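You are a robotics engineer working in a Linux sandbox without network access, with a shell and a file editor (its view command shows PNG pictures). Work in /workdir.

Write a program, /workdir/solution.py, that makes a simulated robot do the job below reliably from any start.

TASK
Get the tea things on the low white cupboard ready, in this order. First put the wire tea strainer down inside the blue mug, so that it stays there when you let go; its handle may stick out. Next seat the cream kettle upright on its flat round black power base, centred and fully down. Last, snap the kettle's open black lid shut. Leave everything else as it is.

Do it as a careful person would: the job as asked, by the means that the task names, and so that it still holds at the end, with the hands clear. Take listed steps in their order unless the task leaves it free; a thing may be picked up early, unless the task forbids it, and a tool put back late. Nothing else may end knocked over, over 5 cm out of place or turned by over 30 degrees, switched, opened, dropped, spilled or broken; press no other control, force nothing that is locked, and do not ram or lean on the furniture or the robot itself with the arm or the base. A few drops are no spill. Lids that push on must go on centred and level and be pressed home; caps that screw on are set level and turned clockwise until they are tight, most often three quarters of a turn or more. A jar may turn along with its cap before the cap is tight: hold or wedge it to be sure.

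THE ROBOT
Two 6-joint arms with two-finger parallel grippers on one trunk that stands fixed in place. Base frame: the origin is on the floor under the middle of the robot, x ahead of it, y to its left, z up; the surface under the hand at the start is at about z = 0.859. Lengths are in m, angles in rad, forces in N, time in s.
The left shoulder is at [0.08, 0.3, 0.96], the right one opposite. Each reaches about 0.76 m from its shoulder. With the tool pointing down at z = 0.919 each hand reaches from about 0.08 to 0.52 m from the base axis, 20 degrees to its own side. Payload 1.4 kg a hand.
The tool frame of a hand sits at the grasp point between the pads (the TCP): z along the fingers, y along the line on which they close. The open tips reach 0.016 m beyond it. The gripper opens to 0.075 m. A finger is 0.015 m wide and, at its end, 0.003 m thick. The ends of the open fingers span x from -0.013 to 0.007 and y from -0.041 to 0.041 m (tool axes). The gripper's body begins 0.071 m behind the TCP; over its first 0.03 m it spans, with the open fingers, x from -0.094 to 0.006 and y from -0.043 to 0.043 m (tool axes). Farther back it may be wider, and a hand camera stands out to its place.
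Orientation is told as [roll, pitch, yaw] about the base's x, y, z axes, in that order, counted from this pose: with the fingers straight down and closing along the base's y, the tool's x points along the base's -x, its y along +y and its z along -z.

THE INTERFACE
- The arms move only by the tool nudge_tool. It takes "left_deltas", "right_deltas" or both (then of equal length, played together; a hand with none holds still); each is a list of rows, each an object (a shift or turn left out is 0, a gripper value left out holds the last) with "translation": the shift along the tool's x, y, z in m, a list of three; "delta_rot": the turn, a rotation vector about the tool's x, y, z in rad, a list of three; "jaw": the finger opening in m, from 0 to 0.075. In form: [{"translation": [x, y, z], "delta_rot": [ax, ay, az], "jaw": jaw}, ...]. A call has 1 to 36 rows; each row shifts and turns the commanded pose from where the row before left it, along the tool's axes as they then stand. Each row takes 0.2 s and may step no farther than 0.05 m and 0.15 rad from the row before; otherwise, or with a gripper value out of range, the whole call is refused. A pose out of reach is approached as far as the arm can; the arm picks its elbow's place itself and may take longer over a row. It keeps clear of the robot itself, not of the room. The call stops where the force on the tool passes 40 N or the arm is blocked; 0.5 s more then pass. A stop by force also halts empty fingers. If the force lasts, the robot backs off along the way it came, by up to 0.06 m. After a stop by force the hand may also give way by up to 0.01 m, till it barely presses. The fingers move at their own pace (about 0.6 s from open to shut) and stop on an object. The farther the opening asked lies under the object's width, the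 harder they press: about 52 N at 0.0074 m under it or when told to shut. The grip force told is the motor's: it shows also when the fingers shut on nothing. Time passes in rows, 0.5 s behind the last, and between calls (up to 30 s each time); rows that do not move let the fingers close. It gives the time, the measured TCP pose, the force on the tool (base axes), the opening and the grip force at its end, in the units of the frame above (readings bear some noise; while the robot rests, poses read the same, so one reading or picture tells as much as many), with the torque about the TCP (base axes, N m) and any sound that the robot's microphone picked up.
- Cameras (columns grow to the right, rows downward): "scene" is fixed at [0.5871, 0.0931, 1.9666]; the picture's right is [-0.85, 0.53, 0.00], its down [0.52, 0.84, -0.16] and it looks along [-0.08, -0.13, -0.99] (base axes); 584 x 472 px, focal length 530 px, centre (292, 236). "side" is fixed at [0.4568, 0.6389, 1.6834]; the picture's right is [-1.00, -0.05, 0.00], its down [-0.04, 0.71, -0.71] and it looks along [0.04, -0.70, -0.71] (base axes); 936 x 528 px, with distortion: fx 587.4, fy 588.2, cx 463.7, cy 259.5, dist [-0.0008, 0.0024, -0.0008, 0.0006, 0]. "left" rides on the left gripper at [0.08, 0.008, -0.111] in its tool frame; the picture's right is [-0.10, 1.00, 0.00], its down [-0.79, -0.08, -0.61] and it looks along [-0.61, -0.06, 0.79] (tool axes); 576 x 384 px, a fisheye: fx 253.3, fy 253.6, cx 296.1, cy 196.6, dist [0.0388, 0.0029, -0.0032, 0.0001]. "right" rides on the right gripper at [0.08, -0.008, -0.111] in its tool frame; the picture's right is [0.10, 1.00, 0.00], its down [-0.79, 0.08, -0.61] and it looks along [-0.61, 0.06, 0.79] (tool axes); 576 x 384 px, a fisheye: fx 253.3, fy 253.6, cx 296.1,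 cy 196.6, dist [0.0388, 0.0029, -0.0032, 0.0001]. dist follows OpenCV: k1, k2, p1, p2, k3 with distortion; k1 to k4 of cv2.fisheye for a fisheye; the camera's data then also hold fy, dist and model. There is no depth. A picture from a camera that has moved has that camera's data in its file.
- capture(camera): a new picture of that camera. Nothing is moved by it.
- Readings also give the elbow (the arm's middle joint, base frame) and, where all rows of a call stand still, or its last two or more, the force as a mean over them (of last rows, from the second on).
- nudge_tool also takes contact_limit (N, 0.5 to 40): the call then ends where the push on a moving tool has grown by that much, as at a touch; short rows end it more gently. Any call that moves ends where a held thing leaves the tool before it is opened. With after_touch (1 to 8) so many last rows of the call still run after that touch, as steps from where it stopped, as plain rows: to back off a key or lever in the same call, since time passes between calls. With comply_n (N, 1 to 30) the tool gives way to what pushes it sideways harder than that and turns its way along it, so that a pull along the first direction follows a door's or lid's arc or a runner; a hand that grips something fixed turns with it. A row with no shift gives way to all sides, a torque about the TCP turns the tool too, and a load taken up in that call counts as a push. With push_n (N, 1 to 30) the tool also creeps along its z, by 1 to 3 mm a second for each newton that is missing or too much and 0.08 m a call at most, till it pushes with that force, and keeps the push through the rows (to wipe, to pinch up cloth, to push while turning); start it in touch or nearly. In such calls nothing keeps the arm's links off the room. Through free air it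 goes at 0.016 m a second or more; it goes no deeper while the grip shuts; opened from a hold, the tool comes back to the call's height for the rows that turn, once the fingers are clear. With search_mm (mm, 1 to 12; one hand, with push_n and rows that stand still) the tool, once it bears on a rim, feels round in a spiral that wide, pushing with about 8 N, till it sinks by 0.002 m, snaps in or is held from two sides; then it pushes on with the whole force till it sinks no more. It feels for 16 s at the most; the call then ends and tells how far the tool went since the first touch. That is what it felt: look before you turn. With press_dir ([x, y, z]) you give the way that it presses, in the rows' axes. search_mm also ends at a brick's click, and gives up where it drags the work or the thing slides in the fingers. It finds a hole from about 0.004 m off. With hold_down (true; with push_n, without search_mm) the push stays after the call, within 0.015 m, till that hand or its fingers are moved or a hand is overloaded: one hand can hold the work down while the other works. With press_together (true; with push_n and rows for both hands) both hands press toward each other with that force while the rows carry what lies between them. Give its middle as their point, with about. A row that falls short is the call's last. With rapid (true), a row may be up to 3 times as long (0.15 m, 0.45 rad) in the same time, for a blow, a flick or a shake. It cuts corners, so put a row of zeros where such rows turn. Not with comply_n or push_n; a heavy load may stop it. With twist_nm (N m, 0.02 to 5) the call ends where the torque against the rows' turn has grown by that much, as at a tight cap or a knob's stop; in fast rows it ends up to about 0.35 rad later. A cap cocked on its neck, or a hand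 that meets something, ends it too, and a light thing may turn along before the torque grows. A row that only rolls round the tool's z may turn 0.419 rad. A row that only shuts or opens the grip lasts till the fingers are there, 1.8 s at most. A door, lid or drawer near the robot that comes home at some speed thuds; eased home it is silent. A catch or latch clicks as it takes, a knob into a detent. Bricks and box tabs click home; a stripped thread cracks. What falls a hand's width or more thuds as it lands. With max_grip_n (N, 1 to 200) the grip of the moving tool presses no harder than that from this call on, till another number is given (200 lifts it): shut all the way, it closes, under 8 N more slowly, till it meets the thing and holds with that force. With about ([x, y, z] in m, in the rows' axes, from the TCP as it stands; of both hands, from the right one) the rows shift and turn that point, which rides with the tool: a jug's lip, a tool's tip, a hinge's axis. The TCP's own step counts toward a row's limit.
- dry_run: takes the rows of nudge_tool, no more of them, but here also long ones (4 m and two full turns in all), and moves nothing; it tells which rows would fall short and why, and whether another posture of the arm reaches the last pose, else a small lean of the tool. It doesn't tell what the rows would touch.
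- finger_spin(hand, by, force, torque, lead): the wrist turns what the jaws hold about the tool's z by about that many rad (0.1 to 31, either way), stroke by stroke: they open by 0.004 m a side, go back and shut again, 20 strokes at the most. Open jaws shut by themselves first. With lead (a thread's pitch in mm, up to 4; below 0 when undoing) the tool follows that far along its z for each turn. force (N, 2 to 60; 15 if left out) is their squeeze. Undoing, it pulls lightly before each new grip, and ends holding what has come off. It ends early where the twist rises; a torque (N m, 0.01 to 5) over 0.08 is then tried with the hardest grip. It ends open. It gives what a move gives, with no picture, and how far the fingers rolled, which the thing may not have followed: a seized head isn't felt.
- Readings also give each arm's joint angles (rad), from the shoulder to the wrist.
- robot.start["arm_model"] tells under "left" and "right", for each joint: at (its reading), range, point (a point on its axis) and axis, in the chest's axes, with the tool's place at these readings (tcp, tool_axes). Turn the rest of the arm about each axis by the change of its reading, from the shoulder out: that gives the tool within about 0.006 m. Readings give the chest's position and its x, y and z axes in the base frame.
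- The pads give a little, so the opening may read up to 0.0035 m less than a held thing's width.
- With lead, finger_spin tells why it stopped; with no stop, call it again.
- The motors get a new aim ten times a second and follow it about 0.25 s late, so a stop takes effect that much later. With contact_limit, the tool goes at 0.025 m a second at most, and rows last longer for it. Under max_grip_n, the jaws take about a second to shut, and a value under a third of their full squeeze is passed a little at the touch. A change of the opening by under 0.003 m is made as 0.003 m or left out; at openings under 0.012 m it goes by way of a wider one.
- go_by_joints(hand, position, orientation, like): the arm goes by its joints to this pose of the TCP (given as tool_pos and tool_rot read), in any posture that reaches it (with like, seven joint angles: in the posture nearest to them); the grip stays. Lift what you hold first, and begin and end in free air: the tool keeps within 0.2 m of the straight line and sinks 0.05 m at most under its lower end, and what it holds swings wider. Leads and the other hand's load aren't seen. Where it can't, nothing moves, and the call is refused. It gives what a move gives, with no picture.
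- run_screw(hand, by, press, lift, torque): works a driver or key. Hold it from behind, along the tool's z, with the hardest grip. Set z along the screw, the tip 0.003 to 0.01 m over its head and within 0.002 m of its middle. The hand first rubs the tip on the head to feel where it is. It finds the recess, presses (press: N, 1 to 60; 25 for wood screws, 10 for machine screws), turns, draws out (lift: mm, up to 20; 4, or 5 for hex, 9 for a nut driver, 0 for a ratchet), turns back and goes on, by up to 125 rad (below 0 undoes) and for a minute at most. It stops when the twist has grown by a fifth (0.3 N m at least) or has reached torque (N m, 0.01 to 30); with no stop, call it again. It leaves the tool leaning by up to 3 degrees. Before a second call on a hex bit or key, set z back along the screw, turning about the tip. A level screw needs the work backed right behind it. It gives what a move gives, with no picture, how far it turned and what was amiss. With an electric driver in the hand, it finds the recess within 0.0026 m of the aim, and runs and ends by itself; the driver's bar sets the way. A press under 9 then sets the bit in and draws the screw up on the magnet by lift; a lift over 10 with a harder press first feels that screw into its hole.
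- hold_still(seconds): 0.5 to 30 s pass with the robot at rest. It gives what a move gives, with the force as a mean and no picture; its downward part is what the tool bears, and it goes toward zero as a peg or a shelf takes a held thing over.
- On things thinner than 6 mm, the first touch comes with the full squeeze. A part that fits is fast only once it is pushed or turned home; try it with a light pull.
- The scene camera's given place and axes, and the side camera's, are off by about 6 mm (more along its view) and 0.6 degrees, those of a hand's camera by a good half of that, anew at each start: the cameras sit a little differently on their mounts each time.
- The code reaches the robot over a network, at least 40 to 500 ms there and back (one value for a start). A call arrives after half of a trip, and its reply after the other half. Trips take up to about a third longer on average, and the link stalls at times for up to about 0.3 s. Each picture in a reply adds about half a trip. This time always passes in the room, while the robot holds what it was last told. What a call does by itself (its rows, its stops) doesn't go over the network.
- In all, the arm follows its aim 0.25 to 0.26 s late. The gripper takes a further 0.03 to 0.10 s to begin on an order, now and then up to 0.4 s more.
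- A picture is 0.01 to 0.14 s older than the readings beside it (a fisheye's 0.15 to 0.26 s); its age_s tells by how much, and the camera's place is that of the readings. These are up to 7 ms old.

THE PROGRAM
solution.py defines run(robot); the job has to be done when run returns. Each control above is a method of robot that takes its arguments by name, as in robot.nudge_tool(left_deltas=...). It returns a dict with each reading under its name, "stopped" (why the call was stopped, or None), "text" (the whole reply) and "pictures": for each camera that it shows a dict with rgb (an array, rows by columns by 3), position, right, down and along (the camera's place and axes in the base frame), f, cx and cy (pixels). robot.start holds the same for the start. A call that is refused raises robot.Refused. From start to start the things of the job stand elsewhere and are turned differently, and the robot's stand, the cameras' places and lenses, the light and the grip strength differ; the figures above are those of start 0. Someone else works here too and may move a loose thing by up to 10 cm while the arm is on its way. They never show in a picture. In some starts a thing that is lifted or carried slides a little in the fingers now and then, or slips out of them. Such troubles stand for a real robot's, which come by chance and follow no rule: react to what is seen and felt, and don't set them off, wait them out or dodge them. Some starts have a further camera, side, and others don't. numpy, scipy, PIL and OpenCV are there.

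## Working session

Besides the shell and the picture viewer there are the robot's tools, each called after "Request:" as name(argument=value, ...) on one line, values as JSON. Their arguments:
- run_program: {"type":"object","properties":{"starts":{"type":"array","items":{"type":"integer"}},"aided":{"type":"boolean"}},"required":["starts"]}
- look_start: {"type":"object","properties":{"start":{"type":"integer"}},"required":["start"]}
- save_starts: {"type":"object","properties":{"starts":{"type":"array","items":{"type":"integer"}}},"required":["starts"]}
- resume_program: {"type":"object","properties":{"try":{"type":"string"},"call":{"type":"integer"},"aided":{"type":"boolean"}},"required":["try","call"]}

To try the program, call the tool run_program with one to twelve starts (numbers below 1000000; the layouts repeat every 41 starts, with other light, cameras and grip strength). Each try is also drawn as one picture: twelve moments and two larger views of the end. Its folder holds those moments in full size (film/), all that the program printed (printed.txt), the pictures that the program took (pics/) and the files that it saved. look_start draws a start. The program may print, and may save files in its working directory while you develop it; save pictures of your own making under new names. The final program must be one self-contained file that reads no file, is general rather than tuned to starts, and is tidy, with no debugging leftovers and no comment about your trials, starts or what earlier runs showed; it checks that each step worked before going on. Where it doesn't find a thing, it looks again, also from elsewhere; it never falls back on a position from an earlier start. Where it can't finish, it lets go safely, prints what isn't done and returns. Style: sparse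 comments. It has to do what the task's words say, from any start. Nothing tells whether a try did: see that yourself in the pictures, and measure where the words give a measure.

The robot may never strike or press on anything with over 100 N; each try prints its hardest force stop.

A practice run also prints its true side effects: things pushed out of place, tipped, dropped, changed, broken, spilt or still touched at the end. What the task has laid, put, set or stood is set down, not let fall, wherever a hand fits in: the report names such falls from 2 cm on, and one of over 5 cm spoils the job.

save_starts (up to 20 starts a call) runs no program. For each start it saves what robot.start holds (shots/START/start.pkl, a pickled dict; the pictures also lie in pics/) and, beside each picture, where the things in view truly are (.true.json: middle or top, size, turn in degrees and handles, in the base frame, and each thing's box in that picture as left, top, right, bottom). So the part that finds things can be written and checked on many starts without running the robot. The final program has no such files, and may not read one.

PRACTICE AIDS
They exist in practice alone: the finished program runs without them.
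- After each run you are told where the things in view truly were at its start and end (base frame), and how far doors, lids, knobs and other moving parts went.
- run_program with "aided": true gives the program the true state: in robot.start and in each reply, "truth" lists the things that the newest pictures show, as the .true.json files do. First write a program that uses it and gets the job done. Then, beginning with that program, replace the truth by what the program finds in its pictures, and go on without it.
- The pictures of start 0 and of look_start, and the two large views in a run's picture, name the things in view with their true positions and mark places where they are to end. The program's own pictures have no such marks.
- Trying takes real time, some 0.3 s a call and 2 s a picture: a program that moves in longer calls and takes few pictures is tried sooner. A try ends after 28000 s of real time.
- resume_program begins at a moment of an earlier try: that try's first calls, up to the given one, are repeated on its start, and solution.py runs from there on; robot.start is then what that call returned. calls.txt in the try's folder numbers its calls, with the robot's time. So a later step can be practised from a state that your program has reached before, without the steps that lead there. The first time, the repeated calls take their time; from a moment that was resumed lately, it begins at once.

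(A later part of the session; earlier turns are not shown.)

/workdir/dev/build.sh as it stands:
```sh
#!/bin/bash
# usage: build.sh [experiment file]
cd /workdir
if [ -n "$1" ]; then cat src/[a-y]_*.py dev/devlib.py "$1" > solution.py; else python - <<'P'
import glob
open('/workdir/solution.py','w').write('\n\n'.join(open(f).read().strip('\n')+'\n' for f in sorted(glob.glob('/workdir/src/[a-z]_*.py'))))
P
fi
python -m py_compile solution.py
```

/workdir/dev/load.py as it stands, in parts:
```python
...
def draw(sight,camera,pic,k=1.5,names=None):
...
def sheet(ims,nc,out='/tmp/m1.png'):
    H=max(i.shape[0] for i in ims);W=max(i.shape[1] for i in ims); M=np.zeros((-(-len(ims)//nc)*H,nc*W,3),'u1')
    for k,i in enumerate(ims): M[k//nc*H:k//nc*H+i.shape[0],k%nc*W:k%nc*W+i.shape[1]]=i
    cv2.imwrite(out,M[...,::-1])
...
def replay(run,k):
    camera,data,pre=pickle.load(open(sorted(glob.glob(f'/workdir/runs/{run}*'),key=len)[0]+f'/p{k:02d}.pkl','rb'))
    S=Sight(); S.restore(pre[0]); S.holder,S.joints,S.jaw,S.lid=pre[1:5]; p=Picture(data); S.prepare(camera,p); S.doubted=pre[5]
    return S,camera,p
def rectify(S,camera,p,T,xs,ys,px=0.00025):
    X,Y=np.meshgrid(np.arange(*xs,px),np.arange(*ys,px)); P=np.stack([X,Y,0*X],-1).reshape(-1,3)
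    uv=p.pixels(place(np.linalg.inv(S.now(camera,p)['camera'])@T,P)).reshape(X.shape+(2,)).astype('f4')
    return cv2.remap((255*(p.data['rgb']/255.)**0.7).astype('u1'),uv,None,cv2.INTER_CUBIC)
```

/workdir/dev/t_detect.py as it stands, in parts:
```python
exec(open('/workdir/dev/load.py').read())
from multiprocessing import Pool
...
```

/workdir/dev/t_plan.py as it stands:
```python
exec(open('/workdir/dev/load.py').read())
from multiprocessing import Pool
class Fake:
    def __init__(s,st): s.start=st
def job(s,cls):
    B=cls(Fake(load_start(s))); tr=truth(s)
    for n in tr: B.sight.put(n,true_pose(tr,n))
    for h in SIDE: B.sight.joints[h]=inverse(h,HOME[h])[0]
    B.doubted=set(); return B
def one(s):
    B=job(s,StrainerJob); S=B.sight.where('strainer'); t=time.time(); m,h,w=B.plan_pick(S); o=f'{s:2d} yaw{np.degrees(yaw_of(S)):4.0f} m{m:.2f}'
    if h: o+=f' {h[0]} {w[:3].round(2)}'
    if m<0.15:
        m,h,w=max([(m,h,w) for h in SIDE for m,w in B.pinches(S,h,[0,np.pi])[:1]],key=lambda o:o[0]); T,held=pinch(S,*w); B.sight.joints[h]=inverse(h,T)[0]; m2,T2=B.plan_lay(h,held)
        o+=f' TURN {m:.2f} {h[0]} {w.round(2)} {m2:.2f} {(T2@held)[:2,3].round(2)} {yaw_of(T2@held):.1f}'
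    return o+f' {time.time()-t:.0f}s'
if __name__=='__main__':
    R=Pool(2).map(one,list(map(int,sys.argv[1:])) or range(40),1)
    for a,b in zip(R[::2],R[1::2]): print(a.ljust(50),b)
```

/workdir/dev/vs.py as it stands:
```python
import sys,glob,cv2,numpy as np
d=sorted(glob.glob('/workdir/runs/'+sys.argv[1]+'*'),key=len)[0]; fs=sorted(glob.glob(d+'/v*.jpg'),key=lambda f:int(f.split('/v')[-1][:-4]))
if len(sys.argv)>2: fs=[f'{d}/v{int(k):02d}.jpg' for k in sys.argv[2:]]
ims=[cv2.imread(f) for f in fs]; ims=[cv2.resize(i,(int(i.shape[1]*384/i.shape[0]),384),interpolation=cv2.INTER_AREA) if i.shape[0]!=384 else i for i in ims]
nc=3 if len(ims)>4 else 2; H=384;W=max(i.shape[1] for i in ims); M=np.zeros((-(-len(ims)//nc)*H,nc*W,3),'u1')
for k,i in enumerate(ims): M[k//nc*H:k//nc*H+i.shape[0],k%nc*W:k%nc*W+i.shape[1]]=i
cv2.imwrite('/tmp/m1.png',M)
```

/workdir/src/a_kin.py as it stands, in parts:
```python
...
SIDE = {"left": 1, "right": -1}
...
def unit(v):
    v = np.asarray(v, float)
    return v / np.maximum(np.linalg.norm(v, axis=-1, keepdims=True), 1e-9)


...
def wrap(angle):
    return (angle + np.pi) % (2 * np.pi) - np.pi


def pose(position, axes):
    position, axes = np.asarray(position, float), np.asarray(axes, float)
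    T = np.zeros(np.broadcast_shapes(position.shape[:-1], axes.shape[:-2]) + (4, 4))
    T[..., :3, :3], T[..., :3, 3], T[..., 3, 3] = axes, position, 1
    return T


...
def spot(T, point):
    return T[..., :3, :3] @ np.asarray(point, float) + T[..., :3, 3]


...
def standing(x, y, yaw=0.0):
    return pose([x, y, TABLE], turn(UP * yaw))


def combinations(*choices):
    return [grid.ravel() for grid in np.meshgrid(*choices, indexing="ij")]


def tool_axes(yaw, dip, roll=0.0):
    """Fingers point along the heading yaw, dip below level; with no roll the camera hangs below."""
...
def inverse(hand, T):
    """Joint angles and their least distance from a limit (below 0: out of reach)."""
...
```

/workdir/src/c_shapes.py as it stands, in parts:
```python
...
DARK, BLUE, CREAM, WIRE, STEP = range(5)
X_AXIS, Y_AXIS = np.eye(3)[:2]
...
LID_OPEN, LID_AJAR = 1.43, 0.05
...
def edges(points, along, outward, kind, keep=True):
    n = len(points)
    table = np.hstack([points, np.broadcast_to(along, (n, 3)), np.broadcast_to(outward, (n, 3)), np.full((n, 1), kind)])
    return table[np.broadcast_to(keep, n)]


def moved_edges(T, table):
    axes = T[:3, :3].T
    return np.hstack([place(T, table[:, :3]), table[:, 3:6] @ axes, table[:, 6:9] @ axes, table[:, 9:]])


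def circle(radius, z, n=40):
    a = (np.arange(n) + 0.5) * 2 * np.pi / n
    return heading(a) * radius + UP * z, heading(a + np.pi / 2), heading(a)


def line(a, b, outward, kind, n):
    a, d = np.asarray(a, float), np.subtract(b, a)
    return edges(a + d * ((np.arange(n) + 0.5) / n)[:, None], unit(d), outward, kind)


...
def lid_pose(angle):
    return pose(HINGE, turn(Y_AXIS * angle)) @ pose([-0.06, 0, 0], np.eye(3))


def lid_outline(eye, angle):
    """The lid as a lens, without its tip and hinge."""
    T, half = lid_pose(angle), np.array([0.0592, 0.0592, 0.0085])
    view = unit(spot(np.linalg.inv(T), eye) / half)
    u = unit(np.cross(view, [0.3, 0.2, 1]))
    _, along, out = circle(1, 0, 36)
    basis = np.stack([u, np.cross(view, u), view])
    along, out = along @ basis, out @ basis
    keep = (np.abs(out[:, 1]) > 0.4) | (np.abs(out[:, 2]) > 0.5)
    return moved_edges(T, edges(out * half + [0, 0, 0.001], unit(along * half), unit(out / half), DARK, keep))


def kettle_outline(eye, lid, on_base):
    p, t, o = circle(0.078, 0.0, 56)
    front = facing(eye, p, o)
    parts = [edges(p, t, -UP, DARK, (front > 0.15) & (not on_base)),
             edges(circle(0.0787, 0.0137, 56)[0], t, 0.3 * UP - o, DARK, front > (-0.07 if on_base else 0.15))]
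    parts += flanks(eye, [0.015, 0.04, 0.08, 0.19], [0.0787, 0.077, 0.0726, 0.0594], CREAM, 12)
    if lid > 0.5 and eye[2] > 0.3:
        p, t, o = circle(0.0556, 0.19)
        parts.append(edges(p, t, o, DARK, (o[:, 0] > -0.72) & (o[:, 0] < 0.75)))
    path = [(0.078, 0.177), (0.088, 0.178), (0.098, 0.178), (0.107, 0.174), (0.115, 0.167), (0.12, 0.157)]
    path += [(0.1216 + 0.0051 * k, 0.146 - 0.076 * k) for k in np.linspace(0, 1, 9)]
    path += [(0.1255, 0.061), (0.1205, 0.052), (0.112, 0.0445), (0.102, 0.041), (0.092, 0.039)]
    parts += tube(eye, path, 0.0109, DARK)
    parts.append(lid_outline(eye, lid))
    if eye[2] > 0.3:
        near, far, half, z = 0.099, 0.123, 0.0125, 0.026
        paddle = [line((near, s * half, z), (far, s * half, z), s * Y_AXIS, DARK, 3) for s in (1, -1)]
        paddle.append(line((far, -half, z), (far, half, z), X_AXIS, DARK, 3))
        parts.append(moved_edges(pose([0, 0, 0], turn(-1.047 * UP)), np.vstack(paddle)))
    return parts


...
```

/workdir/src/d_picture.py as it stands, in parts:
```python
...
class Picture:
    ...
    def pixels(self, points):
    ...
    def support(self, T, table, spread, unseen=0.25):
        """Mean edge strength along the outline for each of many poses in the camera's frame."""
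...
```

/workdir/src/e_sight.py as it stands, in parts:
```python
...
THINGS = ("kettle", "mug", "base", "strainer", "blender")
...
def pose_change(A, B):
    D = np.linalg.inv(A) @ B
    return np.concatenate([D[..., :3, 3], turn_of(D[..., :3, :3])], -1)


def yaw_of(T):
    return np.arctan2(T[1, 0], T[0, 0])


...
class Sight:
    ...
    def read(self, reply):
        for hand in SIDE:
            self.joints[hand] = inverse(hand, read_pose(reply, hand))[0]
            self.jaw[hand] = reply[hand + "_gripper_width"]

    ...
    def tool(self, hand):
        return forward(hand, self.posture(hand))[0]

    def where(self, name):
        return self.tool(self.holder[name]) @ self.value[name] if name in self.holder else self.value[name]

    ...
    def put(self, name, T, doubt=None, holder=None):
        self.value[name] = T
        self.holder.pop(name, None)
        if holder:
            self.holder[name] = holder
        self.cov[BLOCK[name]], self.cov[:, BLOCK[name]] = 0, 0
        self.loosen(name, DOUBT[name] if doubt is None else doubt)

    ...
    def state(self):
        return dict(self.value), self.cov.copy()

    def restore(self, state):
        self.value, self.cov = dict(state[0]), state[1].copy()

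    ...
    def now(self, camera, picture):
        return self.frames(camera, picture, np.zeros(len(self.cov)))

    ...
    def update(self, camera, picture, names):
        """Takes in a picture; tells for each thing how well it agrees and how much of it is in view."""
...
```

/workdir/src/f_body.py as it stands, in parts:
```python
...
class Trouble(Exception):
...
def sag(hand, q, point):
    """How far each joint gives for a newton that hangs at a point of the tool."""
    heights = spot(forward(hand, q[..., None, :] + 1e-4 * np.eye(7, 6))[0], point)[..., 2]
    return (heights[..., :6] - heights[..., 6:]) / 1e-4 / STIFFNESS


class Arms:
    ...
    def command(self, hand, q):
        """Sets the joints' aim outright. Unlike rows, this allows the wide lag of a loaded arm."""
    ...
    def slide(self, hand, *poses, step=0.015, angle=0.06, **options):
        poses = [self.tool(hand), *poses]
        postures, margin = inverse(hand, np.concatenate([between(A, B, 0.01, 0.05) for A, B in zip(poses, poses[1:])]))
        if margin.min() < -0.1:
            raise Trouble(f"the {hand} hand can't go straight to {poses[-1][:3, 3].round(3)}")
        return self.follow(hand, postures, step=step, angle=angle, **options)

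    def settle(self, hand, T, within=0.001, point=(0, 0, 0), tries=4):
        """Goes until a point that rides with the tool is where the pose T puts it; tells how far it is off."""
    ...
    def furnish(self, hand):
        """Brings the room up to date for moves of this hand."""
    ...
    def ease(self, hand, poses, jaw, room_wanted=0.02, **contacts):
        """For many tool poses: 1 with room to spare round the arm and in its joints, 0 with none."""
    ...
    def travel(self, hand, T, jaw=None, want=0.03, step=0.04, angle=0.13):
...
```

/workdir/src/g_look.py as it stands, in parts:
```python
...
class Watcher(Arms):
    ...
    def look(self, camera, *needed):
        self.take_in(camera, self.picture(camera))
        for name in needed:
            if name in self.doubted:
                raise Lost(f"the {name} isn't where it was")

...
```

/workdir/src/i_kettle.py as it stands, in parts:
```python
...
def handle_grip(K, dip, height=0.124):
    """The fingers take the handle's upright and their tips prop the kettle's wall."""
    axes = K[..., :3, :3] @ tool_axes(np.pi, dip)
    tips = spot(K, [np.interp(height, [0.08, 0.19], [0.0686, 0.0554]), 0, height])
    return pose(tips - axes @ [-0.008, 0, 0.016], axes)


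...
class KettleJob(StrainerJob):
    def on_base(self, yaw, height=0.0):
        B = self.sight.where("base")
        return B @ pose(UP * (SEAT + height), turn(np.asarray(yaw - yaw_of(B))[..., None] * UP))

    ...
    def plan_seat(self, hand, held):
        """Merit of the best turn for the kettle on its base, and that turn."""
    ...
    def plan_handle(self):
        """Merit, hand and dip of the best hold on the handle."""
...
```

View /tmp/m1.png

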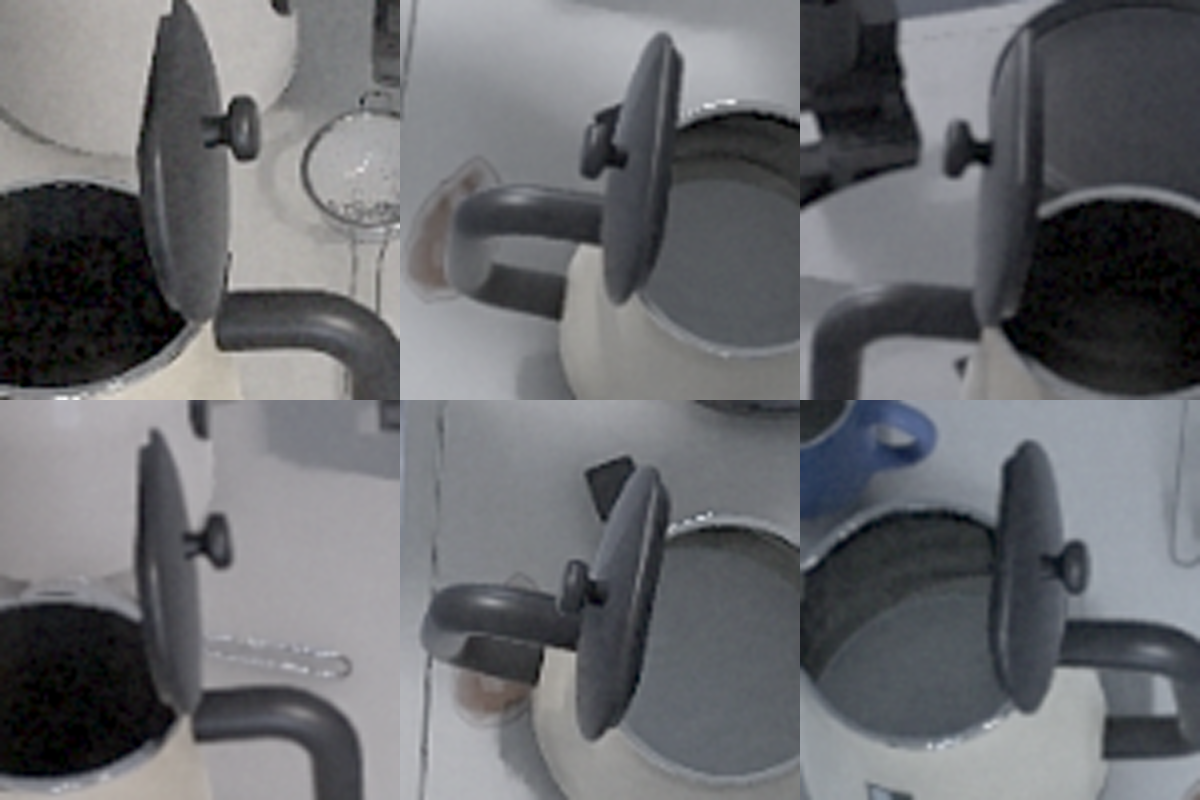

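```bash
cd /workdir; export OMP_NUM_THREADS=1
cat > src/j_lid.py <<'E'
# ---------------------------------------------------------------- the lid

LID_JAW = 0.045
TIPS = np.array([0.003, 0.0, 0.015])
LID_FALLS = 0.6


def lid_touch(K, angle, reach, axes, gap=0.0):
    """Tool poses with a fingertip on either side of the knob, reach from the hinge and gap over the lid."""
    L = K @ lid_pose(angle)
    return pose(spot(L, [0.06, 0, 0.007 + gap]) - np.asarray(reach)[..., None] * L[:3, 0] - axes @ TIPS, axes)


class LidJob(KettleJob):
    def plan_touch(self, angles, reaches):
        """The best hand, reach and tool axes for touching the lid at these angles."""
        K, best = self.sight.where("kettle"), (0.1, None)
        turns, dips, reach = combinations(np.arange(-0.9, 0.91, 0.1), np.arange(0.0, 0.9, 0.07), reaches)
        axes = tool_axes(yaw_of(K) + np.pi + turns, dips)
        for hand in SIDE:
            self.furnish(hand).lid_open = False
            tools = np.stack([lid_touch(K, angle, reach, axes, gap) for angle in angles for gap in (0.0, 0.035)])
            merit = self.ease(hand, tools, LID_JAW, 0.015, touch=("kettle",)).min(0)
            merit *= 1 + np.minimum(dips, 0.4) + 0.2 * dips + 10 * (reach - 0.075) - 0.2 * np.abs(turns)
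            merit -= 0.3 * np.abs(inverse(hand, tools[0])[0][:, 4:]).sum(1)
            i = merit.argmax()
            best = max(best, (merit[i], (hand, reach[i], axes[i])), key=lambda b: b[0])
        if best[1] is None:
            raise Trouble("the kettle's lid is out of reach")
        return best[1]
E
cat > dev/t_lid.py <<'E'
exec(open('/workdir/dev/t_plan.py').read().split("def one")[0])
def one(s):
    B=job(s,LidJob); S=B.sight
    m,h,dip=B.plan_handle(); K=S.where('kettle')
    if m<0.1:
        h='left'; K=standing(K[0,3],K[1,3],np.pi); dip=0.56
    B.furnish(h); ms,yaw=B.plan_seat(h,np.linalg.inv(handle_grip(K,dip))@K); K=B.on_base(yaw); S.put('kettle',K)
    o=f'{s:2d} {K[:2,3].round(2)} y{wrap(yaw-np.pi):5.2f} {h[0]} {ms:.1f}'
    for angs,rs in (((LID_OPEN,LID_FALLS),[0.095]),((LID_AJAR,),[0.055,0.065,0.075,0.087])):
        try: hh,r,A=B.plan_touch(angs,rs)
        except Trouble: o+=' | NONE'; continue
        T=lid_touch(K,angs[-1],r,A); q,mg=inverse(hh,T)
        o+=f' | {hh[0]} r{r:.3f} mg{mg:.2f} dip{np.arcsin(-A[2,2]):.2f} t{wrap(np.arctan2(A[1,2],A[0,2])-yaw-np.pi):5.2f} q45{q[4:].round(1)}'
    return o
for r in Pool(2).map(one,[0,2,4,10,12,14,24,26,28,30,32,38,1,3,5,23,31],1): print(r)
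E
python dev/t_lid.py
```

```text
 0 [0.68 0.26] y-0.07 l 1.0 | l r0.095 mg0.41 dip0.35 t 0.00 q45[-0.  0.] | l r0.055 mg0.55 dip0.49 t 0.00 q45[-0.  0.]
 2 [0.72 0.16] y-0.21 l 1.0 | l r0.095 mg0.23 dip0.14 t 0.40 q45[ 0.5 -0.1] | l r0.055 mg0.53 dip0.28 t 0.30 q45[ 0.4 -0.1]
 4 [0.62 0.29] y-0.02 l 1.0 | l r0.095 mg0.34 dip0.56 t 0.00 q45[-0.  0.] | l r0.075 mg0.53 dip0.63 t 0.00 q45[-0.  0.]
10 [0.74 0.14] y-0.22 l 1.0 | l r0.095 mg0.17 dip-0.00 t 0.40 q45[0.5 0. ] | l r0.075 mg0.48 dip-0.00 t 0.40 q45[0.5 0. ]
12 [0.77 0.23] y-0.10 l 1.0 | l r0.095 mg0.16 dip-0.00 t 0.30 q45[0.4 0. ] | l r0.055 mg0.44 dip0.14 t 0.30 q45[ 0.4 -0.1]
14 [0.68 0.13] y-0.26 l 1.0 | l r0.095 mg0.37 dip0.28 t 0.20 q45[ 0.3 -0.1] | l r0.055 mg0.52 dip0.42 t 0.20 q45[ 0.2 -0.1]
24 [ 0.65 -0.  ] y-0.48 l 1.0 | r r0.095 mg0.44 dip0.21 t 0.90 q45[-0.  0.] | r r0.087 mg0.49 dip0.28 t 0.90 q45[-0.  0.]
26 [0.55 0.34] y 0.07 l 1.0 | l r0.095 mg0.48 dip0.70 t 0.00 q45[-0.  0.] | l r0.087 mg0.59 dip0.77 t 0.00 q45[-0.  0.]
28 [0.68 0.08] y-0.34 l 1.0 | l r0.095 mg0.23 dip0.28 t-0.10 q45[-0.1  0. ] | l r0.087 mg0.45 dip0.21 t 0.40 q45[ 0.5 -0.1]
30 [0.71 0.12] y-0.27 l 1.0 | l r0.095 mg0.22 dip0.14 t 0.40 q45[ 0.5 -0.1] | l r0.055 mg0.52 dip0.28 t-0.30 q45[-0.4  0.1]
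32 [0.77 0.11] y-0.26 l 1.0 | NONE | l r0.055 mg0.36 dip-0.00 t 0.40 q45[0.5 0. ]
38 [0.73 0.26] y-0.06 l 1.0 | l r0.095 mg0.28 dip0.14 t 0.40 q45[ 0.5 -0.1] | l r0.087 mg0.46 dip0.14 t 0.40 q45[ 0.5 -0.1]
 1 [0.67 0.16] y-0.23 l 1.0 | l r0.095 mg0.39 dip0.35 t 0.00 q45[0. 0.] | l r0.055 mg0.54 dip0.49 t 0.00 q45[0. 0.]
 3 [0.64 0.32] y 0.03 l 1.0 | l r0.095 mg0.33 dip0.49 t-0.00 q45[-0.  0.] | l r0.065 mg0.60 dip0.56 t-0.00 q45[-0.  0.]
 5 [0.72 0.21] y-0.14 l 1.0 | l r0.095 mg0.22 dip0.21 t-0.30 q45[-0.4  0.1] | l r0.065 mg0.50 dip0.28 t-0.30 q45[-0.4  0.1]
23 [0.68 0.13] y-0.27 l 1.0 | l r0.095 mg0.39 dip0.28 t 0.20 q45[ 0.3 -0.1] | l r0.055 mg0.54 dip0.42 t 0.20 q45[ 0.2 -0.1]
31 [0.51 0.23] y-0.16 l 1.0 | l r0.095 mg0.43 dip0.77 t 0.00 q45[-0.  0.] | l r0.087 mg0.52 dip0.84 t 0.00 q45[-0.  0.]
```

```bash
cd /workdir; export OMP_NUM_THREADS=1
cat >> dev/devlib.py <<'E'

def resume(cls,robot,run):
    st,aim,way,fitted,joints=pickle.load(open(f'/workdir/runs/{run}/state.pkl','rb'))[:5]
    r=dict(robot.start); 
    class R:
        Refused=robot.Refused
        def __getattr__(s,k): return getattr(robot,k)
    R.start=robot.hold_still(seconds=0.5); B=cls(R()); B.sight.restore(st); B.aim,B.way,B.fitted=aim,way,fitted
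    B.doubted=set(); B.handled={'kettle'}; return B
def lid_truth(B):
    th=B.robot.capture(camera='scene').get('truth',[])
    return [(t.get('now') if t['name']!='kettle' else (t['centre'],t['yaw'],t['tilt'])) for t in th if t['name'] in('kettle lid','kettle')]
E
cat > dev/exp9.py <<'E'
def run(robot):
    B=resume(LidJob,robot,'023_start31'); S=B.sight
    hand,reach,axes=B.plan_touch((LID_OPEN,LID_FALLS),[0.095])
    at=lambda a,g=0: lid_touch(S.where('kettle'),a,reach,axes,g)
    B.travel(hand,at(LID_OPEN,0.035),LID_JAW); B.look(hand)
    for a in (1.43,1.3,1.17,1.04,0.9,0.75,0.6):
        B.slide(hand,at(a)); print(round(np.degrees(a)),lid_truth(B),B.reply[hand+'_force'])
    S.lid=LID_AJAR; B.look(hand); B.look('scene')
    hand,reach,axes=B.plan_touch((LID_AJAR,),[0.055,0.065,0.075,0.087]); print(hand,reach,axes[:,2])
    B.travel(hand,at(LID_AJAR,0.035),LID_JAW); B.look(hand)
    B.settle(hand,at(LID_AJAR,0.008),0.002); B.look(hand)
    B.slide(hand,at(LID_AJAR,-0.002))
    T=at(0.0,-0.002); q=inverse(hand,T)[0]-S.value[hand+' joints']
    for F in (3,6,9,12,15,18,22,26,30):
        B.command(hand,q-F*sag(hand,q,TIPS))
        print(F,(spot(np.linalg.inv(S.where('kettle'))@B.tool(hand),TIPS)*1e3).round(1),(pose_change(T,B.tool(hand))[3:]*57.3).round(1),B.reply[hand+'_force'],end=' '); txt=B.reply['text']; print(lid_truth(B))
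        if 'click' in txt: break
    B.look(hand)
    B.command(hand,q-F/2*sag(hand,q,TIPS)); B.command(hand,q); B.slide(hand,at(LID_AJAR,0.035)); S.lid=0; B.look(hand); print(lid_truth(B))
E
dev/build.sh dev/exp9.py
```

```text
(no output)
```

Request:
resume_program(try="023_start31", call=75, aided=true)

```text
start 31: the program ran to its end; ended at 132 s after 38 calls; force stops 0; side effects: none; picture: runs/025_start31/film.png
truly, at the start (base frame, m): tea strainer middle [0.49, -0.18, 0.884], turned -90.0 degrees; mug top [0.614, -0.135, 0.867], turned -41.0 degrees; kettle middle [0.569, 0.02, 0.958], turned -180.0 degrees; kettle base top [0.512, 0.228, 0.877], turned -102.0 degrees; kettle lid middle [0.547, 0.019, 1.116], turned to 81.9 degrees (shut 0.0, open 82.0); kettle base middle [0.512, 0.228, 0.871], turned -102.0 degrees; blender speed dial middle [0.527, -0.34, 0.945], turned to 0.0 degrees (shut 0.0, open 120.0); right cupboard door middle [0.417, -0.294, 0.67], turned to 0.0 degrees (shut 0.0, open 108.0); blender middle [0.62, -0.34, 0.935], turned -90.0 degrees; kettle switch middle [0.545, 0.117, 0.882], turned to -0.0 degrees (shut 0.0, open 14.0); left cupboard door middle [0.417, 0.154, 0.67], turned to 0.0 degrees (shut 0.0, open 108.0); mug middle [0.628, -0.147, 0.907], turned -41.0 degrees; blender jug middle [0.62, -0.365, 1.113], turned -90.0 degrees; kettle base cord middle [0.735, 0.128, 0.917]; blender lid middle [0.62, -0.34, 1.222], turned -90.0 degrees; blender cord middle [0.812, -0.24, 0.889]
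truly, at the end (base frame, m): tea strainer middle [0.49, -0.18, 0.884], turned -90.0 degrees; mug top [0.614, -0.135, 0.867], turned -41.0 degrees; kettle middle [0.481, 0.235, 0.974], turned 171.0 degrees; kettle base top [0.512, 0.228, 0.877], turned -102.0 degrees; kettle lid middle [0.509, 0.23, 1.075], turned to -0.0 degrees (shut 0.0, open 82.0); kettle base middle [0.512, 0.228, 0.871], turned -102.0 degrees; kettle switch middle [0.471, 0.334, 0.898], turned to 0.0 degrees (shut 0.0, open 14.0); blender speed dial middle [0.527, -0.34, 0.945], turned to 0.0 degrees (shut 0.0, open 120.0); kettle base cord middle [0.735, 0.128, 0.916]; blender jug middle [0.62, -0.365, 1.113], turned -90.0 degrees; blender lid middle [0.62, -0.34, 1.222], turned -90.0 degrees; blender middle [0.62, -0.34, 0.935], turned -90.0 degrees; kettle base plug middle [0.878, 0.06, 1.02], turned -90.0 degrees; mug middle [0.628, -0.147, 0.907], turned -41.0 degrees
truly, parts that move: kettle lid turns from 0 (shut) to 82 (open) degrees: 81.9 at the start, -0 to 81.9 on the way, -0 at the end; blender speed dial turns from 0 (shut) to 120 (open) degrees: 0 at the start, 0 to 0 on the way, 0 at the end; right cupboard door turns from 0 (shut) to 108 (open) degrees: 0 at the start, 0 to 0 on the way, 0 at the end; kettle switch turns from 0 (shut) to 14 (open) degrees: -0 at the start, -0 to -0 on the way, 0 at the end; left cupboard door turns from 0 (shut) to 108 (open) degrees: 0 at the start, 0 to 0 on the way, 0 at the end
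1 t101 l run  seat 2.2 0.1 0.5
82 [([0.481, 0.235, 0.974], 171.0, 0), 78.8] [-5.8, 0.5, -8.5]
74 [([0.481, 0.235, 0.974], 171.0, 0), 2.8] [3.1, -0.4, 5.3]
67 [([0.481, 0.235, 0.974], 171.0, 0), 2.8] [-4.9, 0.7, -6.5]
60 [([0.481, 0.235, 0.974], 171.0, 0), 2.8] [6.1, -2.1, 7.1]
52 [([0.481, 0.235, 0.974], 171.0, 0), 2.8] [-7.2, 0.8, -8.4]
43 [([0.481, 0.235, 0.974], 171.0, 0), 2.8] [-8.1, 0.6, -8.2]
34 [([0.481, 0.235, 0.974], 171.0, 0), 2.8] [3.8, -1.0, 5.3]
2 t114 l run  seat 2.3 0.0 0.5
3 t114 s run mu47/10 ba87/6 seat 2.4 0.1 0.5
left 0.087 [ 0.66  -0.098 -0.745]
4 t118 l run  seat 2.4 0.1 0.5
5 t121 l run  seat 2.7 0.1 0.5
  !! heard: click
3 [-30.3   1.1 205.9] [ 0.1 -1.2  0.3] [8.6, -0.9, 8.8] [([0.481, 0.235, 0.974], 171.0, 0), 0.4]
6 t125 l run ke65/3 seat 3.1 0.0 0.5
7 t131 l run  seat 3.1 0.1 0.5
[([0.481, 0.235, 0.974], 171.0, 0), -0.0]
```

```bash
cd /workdir; python dev/vs.py 025_start31 1 2 3 4 6 7
```

```text
(no output)
```

View /tmp/m1.png

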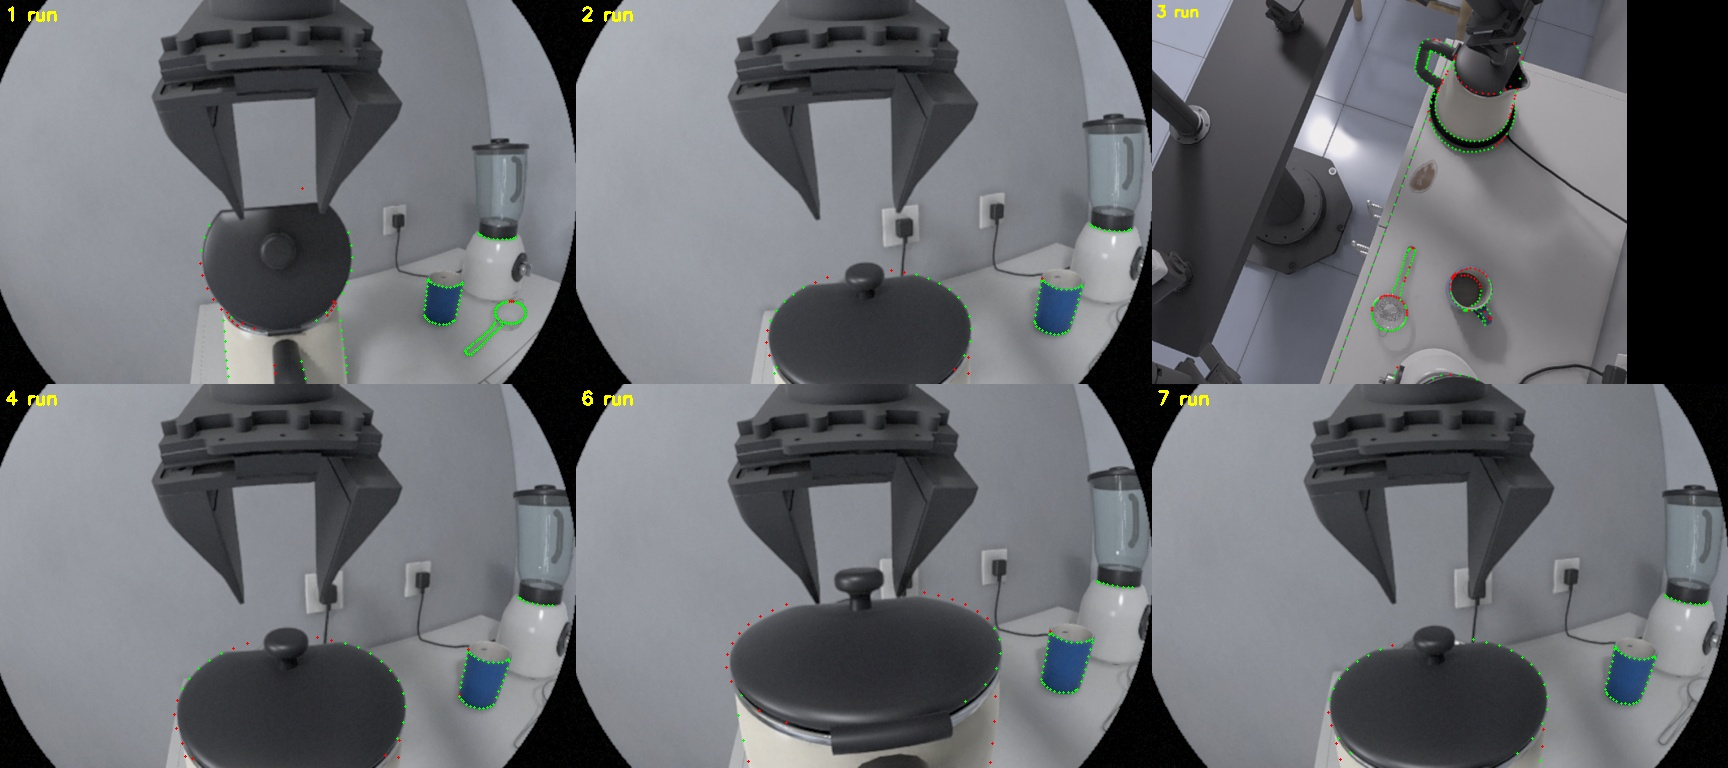

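```bash
cd /workdir; export OMP_NUM_THREADS=1; python - <<'P'
exec(open('/workdir/dev/load.py').read())
ims=[]
S,c,p=replay('025_start31',1); S.update(c,p,THINGS)
L=S.where('kettle')@lid_pose(LID_OPEN)
for z in (0.005,0.0265):
    im=rectify(S,c,p,L@pose([0,0,z],np.eye(3)),(-0.07,0.07),(-0.07,0.07))
    for x in range(0,560,40): im[278:283,x]=(255,0,0); im[x,278:283]=(255,0,0)
    ims.append(im)
sheet(ims,2)
P
cat > dev/exp9.py <<'E'
def run(robot):
    B=resume(LidJob,robot,'023_start2'); S=B.sight
    hand,reach,axes=B.plan_touch((LID_OPEN,1.0),[0.07,0.085])
    at=lambda a,g=0: lid_touch(S.where('kettle'),a,reach,axes,g)
    B.travel(hand,at(LID_OPEN,0.035),LID_JAW); B.look(hand)
    for a in (1.43,1.35,1.25,1.0):
        B.slide(hand,at(a)); print(round(np.degrees(a)),lid_truth(B),B.reply[hand+'_force'])
    S.lid=LID_AJAR; B.look(hand); B.look('scene')
    hand,reach,axes=B.plan_touch((LID_AJAR,),[0.08]); print(hand,reach,axes[:,2])
    B.travel(hand,at(LID_AJAR,0.035),LID_JAW); B.look(hand)
    B.settle(hand,at(LID_AJAR,0.008),0.002); B.look(hand)
    B.slide(hand,at(LID_AJAR,0.0))
    T=at(0.0,-0.002); q=inverse(hand,T)[0]-S.value[hand+' joints']
    for F in (0,3,6,10,14,18,22,26,30,20,10,0):
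        B.command(hand,q-F*sag(hand,q,TIPS)); f=B.reply[hand+'_force']
        print(F,(spot(np.linalg.inv(S.where('kettle'))@B.tool(hand),TIPS)*1e3).round(1),(pose_change(T,B.tool(hand))[3:]*57.3).round(1),f,lid_truth(B))
        if B.reply['stopped']: break
    B.slide(hand,at(LID_AJAR,0.035)); S.lid=0; B.look(hand); print(lid_truth(B))
E
dev/build.sh dev/exp9.py
```

```text
(no output)
```

View /tmp/m1.png

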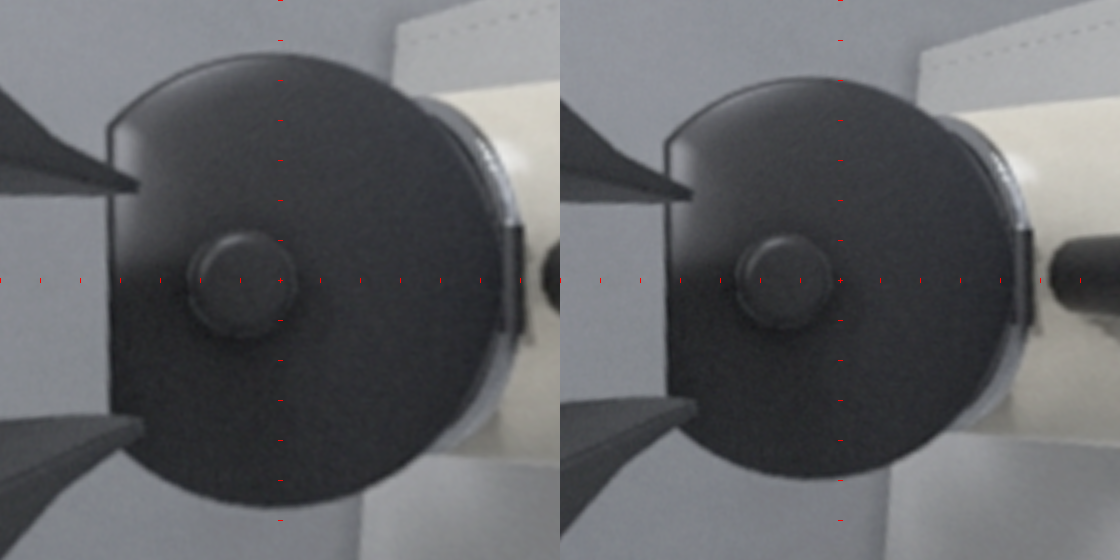

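Request:
resume_program(try="023_start2", call=68, aided=true)

```text
start 2: the program ran to its end; ended at 123 s after 44 calls; force stops 0; side effects: none; picture: runs/026_start2/film.png
truly, at the start (base frame, m): tea strainer middle [0.454, -0.141, 0.884], turned 173.0 degrees; mug top [0.622, -0.15, 0.867], turned 2.0 degrees; kettle middle [0.519, 0.02, 0.958], turned -180.0 degrees; kettle base top [0.716, 0.159, 0.877], turned -14.0 degrees; kettle lid middle [0.497, 0.019, 1.116], turned to 81.9 degrees (shut 0.0, open 82.0); blender speed dial middle [0.477, -0.34, 0.945], turned to 0.0 degrees (shut 0.0, open 120.0); kettle switch middle [0.495, 0.117, 0.882], turned to -0.0 degrees (shut 0.0, open 14.0); right cupboard door middle [0.367, -0.294, 0.67], turned to 0.0 degrees (shut 0.0, open 108.0); left cupboard door middle [0.367, 0.154, 0.67], turned to 0.0 degrees (shut 0.0, open 108.0); blender middle [0.57, -0.34, 0.935], turned -90.0 degrees; blender jug middle [0.57, -0.365, 1.113], turned -90.0 degrees; kettle base middle [0.716, 0.159, 0.871], turned -14.0 degrees; mug middle [0.64, -0.149, 0.907], turned 2.0 degrees; blender lid middle [0.57, -0.34, 1.222], turned -90.0 degrees; kettle base cord middle [0.812, 0.154, 0.897]
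truly, at the end (base frame, m): tea strainer middle [0.454, -0.141, 0.884], turned 173.0 degrees; mug top [0.622, -0.15, 0.867], turned 2.0 degrees; kettle middle [0.683, 0.162, 0.974], turned 169.0 degrees; kettle base top [0.715, 0.159, 0.877], turned -14.0 degrees; kettle lid middle [0.711, 0.157, 1.075], turned to -0.0 degrees (shut 0.0, open 82.0); blender speed dial middle [0.477, -0.34, 0.945], turned to 0.0 degrees (shut 0.0, open 120.0); blender jug middle [0.57, -0.365, 1.113], turned -90.0 degrees; blender lid middle [0.57, -0.34, 1.222], turned -90.0 degrees; blender middle [0.57, -0.34, 0.935], turned -90.0 degrees; kettle base plug middle [0.828, 0.06, 1.02], turned -90.0 degrees
truly, parts that move: kettle lid turns from 0 (shut) to 82 (open) degrees: 81.9 at the start, -0 to 81.9 on the way, -0 at the end; blender speed dial turns from 0 (shut) to 120 (open) degrees: 0 at the start, 0 to 0 on the way, 0 at the end; kettle switch turns from 0 (shut) to 14 (open) degrees: -0 at the start, -0 to -0 on the way, 0 at the end; right cupboard door turns from 0 (shut) to 108 (open) degrees: 0 at the start, 0 to 0 on the way, 0 at the end; left cupboard door turns from 0 (shut) to 108 (open) degrees: 0 at the start, 0 to 0 on the way, 0 at the end
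1 t87 l run  seat 1.9 1.7 1.0
82 [([0.688, 0.162, 0.974], 168.0, 0), 79.7] [-11.9, 2.2, -6.6]
77 [([0.688, 0.162, 0.974], 168.0, 0), 74.4] [-0.7, 0.2, -0.8]
72 [([0.688, 0.162, 0.974], 168.0, 0), 2.9] [3.7, 0.3, 2.2]
57 [([0.688, 0.162, 0.974], 168.0, 0), 2.9] [-8.7, 0.5, -4.1]
2 t94 l run  seat 1.7 1.7 1.1
3 t94 s run ba80/2 seat 1.7 1.7 1.0
left 0.08 [ 0.814 -0.564 -0.14 ]
4 t101 l run ke56/2 seat 1.7 1.7 1.0
5 t105 l run ke64/2 seat 1.9 1.7 1.1
0 [-18.4  -0.2 213.3] [ 0.2 -1.1  0.5] [5.3, -0.7, 1.8] [([0.688, 0.162, 0.974], 168.0, 0), 2.8]
3 [-18.7  -1.  211.4] [-0.2 -0.8  0.3] [8.4, -0.7, 5.5] [([0.688, 0.162, 0.974], 168.0, 0), 2.6]
6 [-18.9   0.  209.3] [ 0.1 -0.8 -0.2] [7.6, -1.2, 8.2] [([0.688, 0.162, 0.974], 168.0, 0), 2.2]
10 [-18.6  -0.1 205. ] [-0.2 -0.3 -0.6] [6.1, -0.3, 11.1] [([0.688, 0.162, 0.974], 168.0, 0), 1.9]
  !! heard: click
14 [-18.6   0.5 199.9] [-0.5  0.6 -1.6] [3.2, -0.2, 14.0] [([0.688, 0.162, 0.974], 168.0, 0), -0.0]
18 [-18.4  -1.9 194. ] [-0.7  1.2 -2.7] [-0.1, -1.4, 14.9] [([0.688, 0.162, 0.974], 168.0, 0), -0.0]
22 [-18.6  -0.4 192. ] [-0.7  1.4 -2.9] [6.0, -0.9, 22.2] [([0.688, 0.162, 0.974], 168.0, 0), -0.0]
  !! stopped (left hand): the arm was blocked (hand on something outside); the commanded pose is now the measured o
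26 [-18.   -0.  205.6] [-1.1 -2.2 -1.2] [-20.0, 2.2, -4.1] [([0.684, 0.162, 0.974], 169.0, 0), -0.0]
6 t122 l run  seat 1.9 1.7 1.1
[([0.683, 0.162, 0.974], 169.0, 0), -0.0]
```

```bash
cd /workdir; export OMP_NUM_THREADS=1; python - <<'P'
import re
s=open('src/c_shapes.py').read()
old=s[s.index('def lid_outline'):s.index('def kettle_outline')]
new='''def lid_outline(eye, angle):
    """The lid as a lens that is cut off straight at the spout."""
    T, half = lid_pose(angle), np.array([0.0587, 0.0587, 0.0085])
    eye = spot(np.linalg.inv(T), eye)
    view = unit(eye / half)
    u = unit(np.cross(view, [0.3, 0.2, 1]))
    _, along, out = circle(1, 0, 36)
    basis = np.stack([u, np.cross(view, u), view])
    along, out = along @ basis, out @ basis
    keep = (out[:, 0] > -0.68) & ((out[:, 0] < 0.85) | (np.abs(out[:, 2]) > 0.5))
    parts = [edges(out * half + [0, 0, 0.001], unit(along * half), unit(out / half), DARK, keep)]
    if angle > 0.5 and abs(unit(eye)[2]) > 0.5:
        parts.append(line((-0.042, -0.035, 0.002), (-0.042, 0.035, 0.002), -X_AXIS, DARK, 7))
    return moved_edges(T, np.vstack(parts))


'''
open('src/c_shapes.py','w').write(s.replace(old,new))
P
cat > /tmp/t.py <<'P'
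exec(open('/workdir/dev/load.py').read())
ims=[]
for run,ks in (('025_start31',(1,2,3,4)),('026_start2',(1,2,3,4)),('023_start31',(2,3,12,13,25,26)),('023_start2',(2,3,10,11,23,24))):
  for k in ks:
    S,c,p=replay(run,k); 
    if 'kettle' not in S.value: continue
    st=S.state(); o=f'{run} {k} {c} lid{S.lid:.1f}'; true=S.lid
    for lid in (LID_OPEN,LID_AJAR):
        S.restore(st); S.lid=lid; v=S.update(c,p,THINGS)['kettle']; poses=S.now(c,p); K=np.linalg.inv(poses['camera'])@poses['kettle']
        t=lid_outline(np.linalg.inv(K)[:3,3],LID_OPEN)
        o+=f' | {v[0]:.2f}/{v[1]:.1f} up{p.support(K[None],t,1,0.5)[0]:.2f}'
        if abs(lid-true)<0.2 and run[:3] in('025','026') and k in(1,3): 
            im=draw(S,c,p,2 if c=='scene' else 1,['kettle']); 
            if c=='scene': u=(p.pixels(spot(K,[0,0,.1]))*2).astype(int); im=im[max(0,u[1]-190):u[1]+190,max(0,u[0]-280):u[0]+280]
            ims.append(im)
    print(o)
sheet(ims,2)
P
python /tmp/t.py
```

```text
025_start31 1 left lid1.4 | 0.85/0.3 up0.93 | 0.65/0.4 up0.90
025_start31 2 left lid0.1 | 0.10/0.1 up0.13 | 0.99/0.3 up0.13
025_start31 3 scene lid0.1 | 0.67/0.7 up0.41 | 0.72/0.9 up0.41
025_start31 4 left lid0.1 | 0.10/0.1 up0.16 | 0.86/0.3 up0.17
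026_start2 1 left lid1.4 | 0.91/0.2 up0.91 | 0.42/0.2 up0.91
026_start2 2 left lid0.1 | 0.06/0.2 up0.09 | 0.71/0.3 up0.09
026_start2 3 scene lid0.1 | 0.45/0.5 up0.41 | 0.82/0.5 up0.37
026_start2 4 left lid0.1 | 0.53/0.1 up0.27 | 0.59/0.2 up0.32
023_start31 2 scene lid1.4 | 0.59/0.9 up0.55 | 0.47/1.0 up0.59
023_start31 3 scene lid1.4 | 0.61/0.9 up0.52 | 0.45/1.0 up0.55
023_start31 12 left lid1.4 | 0.91/0.5 up0.50 | 0.91/0.5 up0.50
023_start31 13 left lid1.4 | 0.88/0.5 up0.50 | 0.88/0.5 up0.50
023_start31 25 left lid1.4 | 0.94/0.7 up0.57 | 0.75/0.7 up0.56
023_start31 26 scene lid1.4 | 0.77/0.8 up0.63 | 0.71/0.9 up0.65
023_start2 2 scene lid1.4 | 0.75/0.7 up0.75 | 0.54/0.9 up0.71
023_start2 3 scene lid1.4 | 0.74/0.7 up0.79 | 0.64/0.9 up0.78
023_start2 10 left lid1.4 | 0.93/0.5 up0.50 | 0.93/0.5 up0.50
023_start2 11 left lid1.4 | 0.95/0.5 up0.50 | 0.95/0.5 up0.50
023_start2 23 left lid1.4 | 0.96/0.7 up0.58 | 0.80/0.7 up0.58
023_start2 24 scene lid1.4 | 0.80/0.9 up0.89 | 0.60/0.9 up0.66
```

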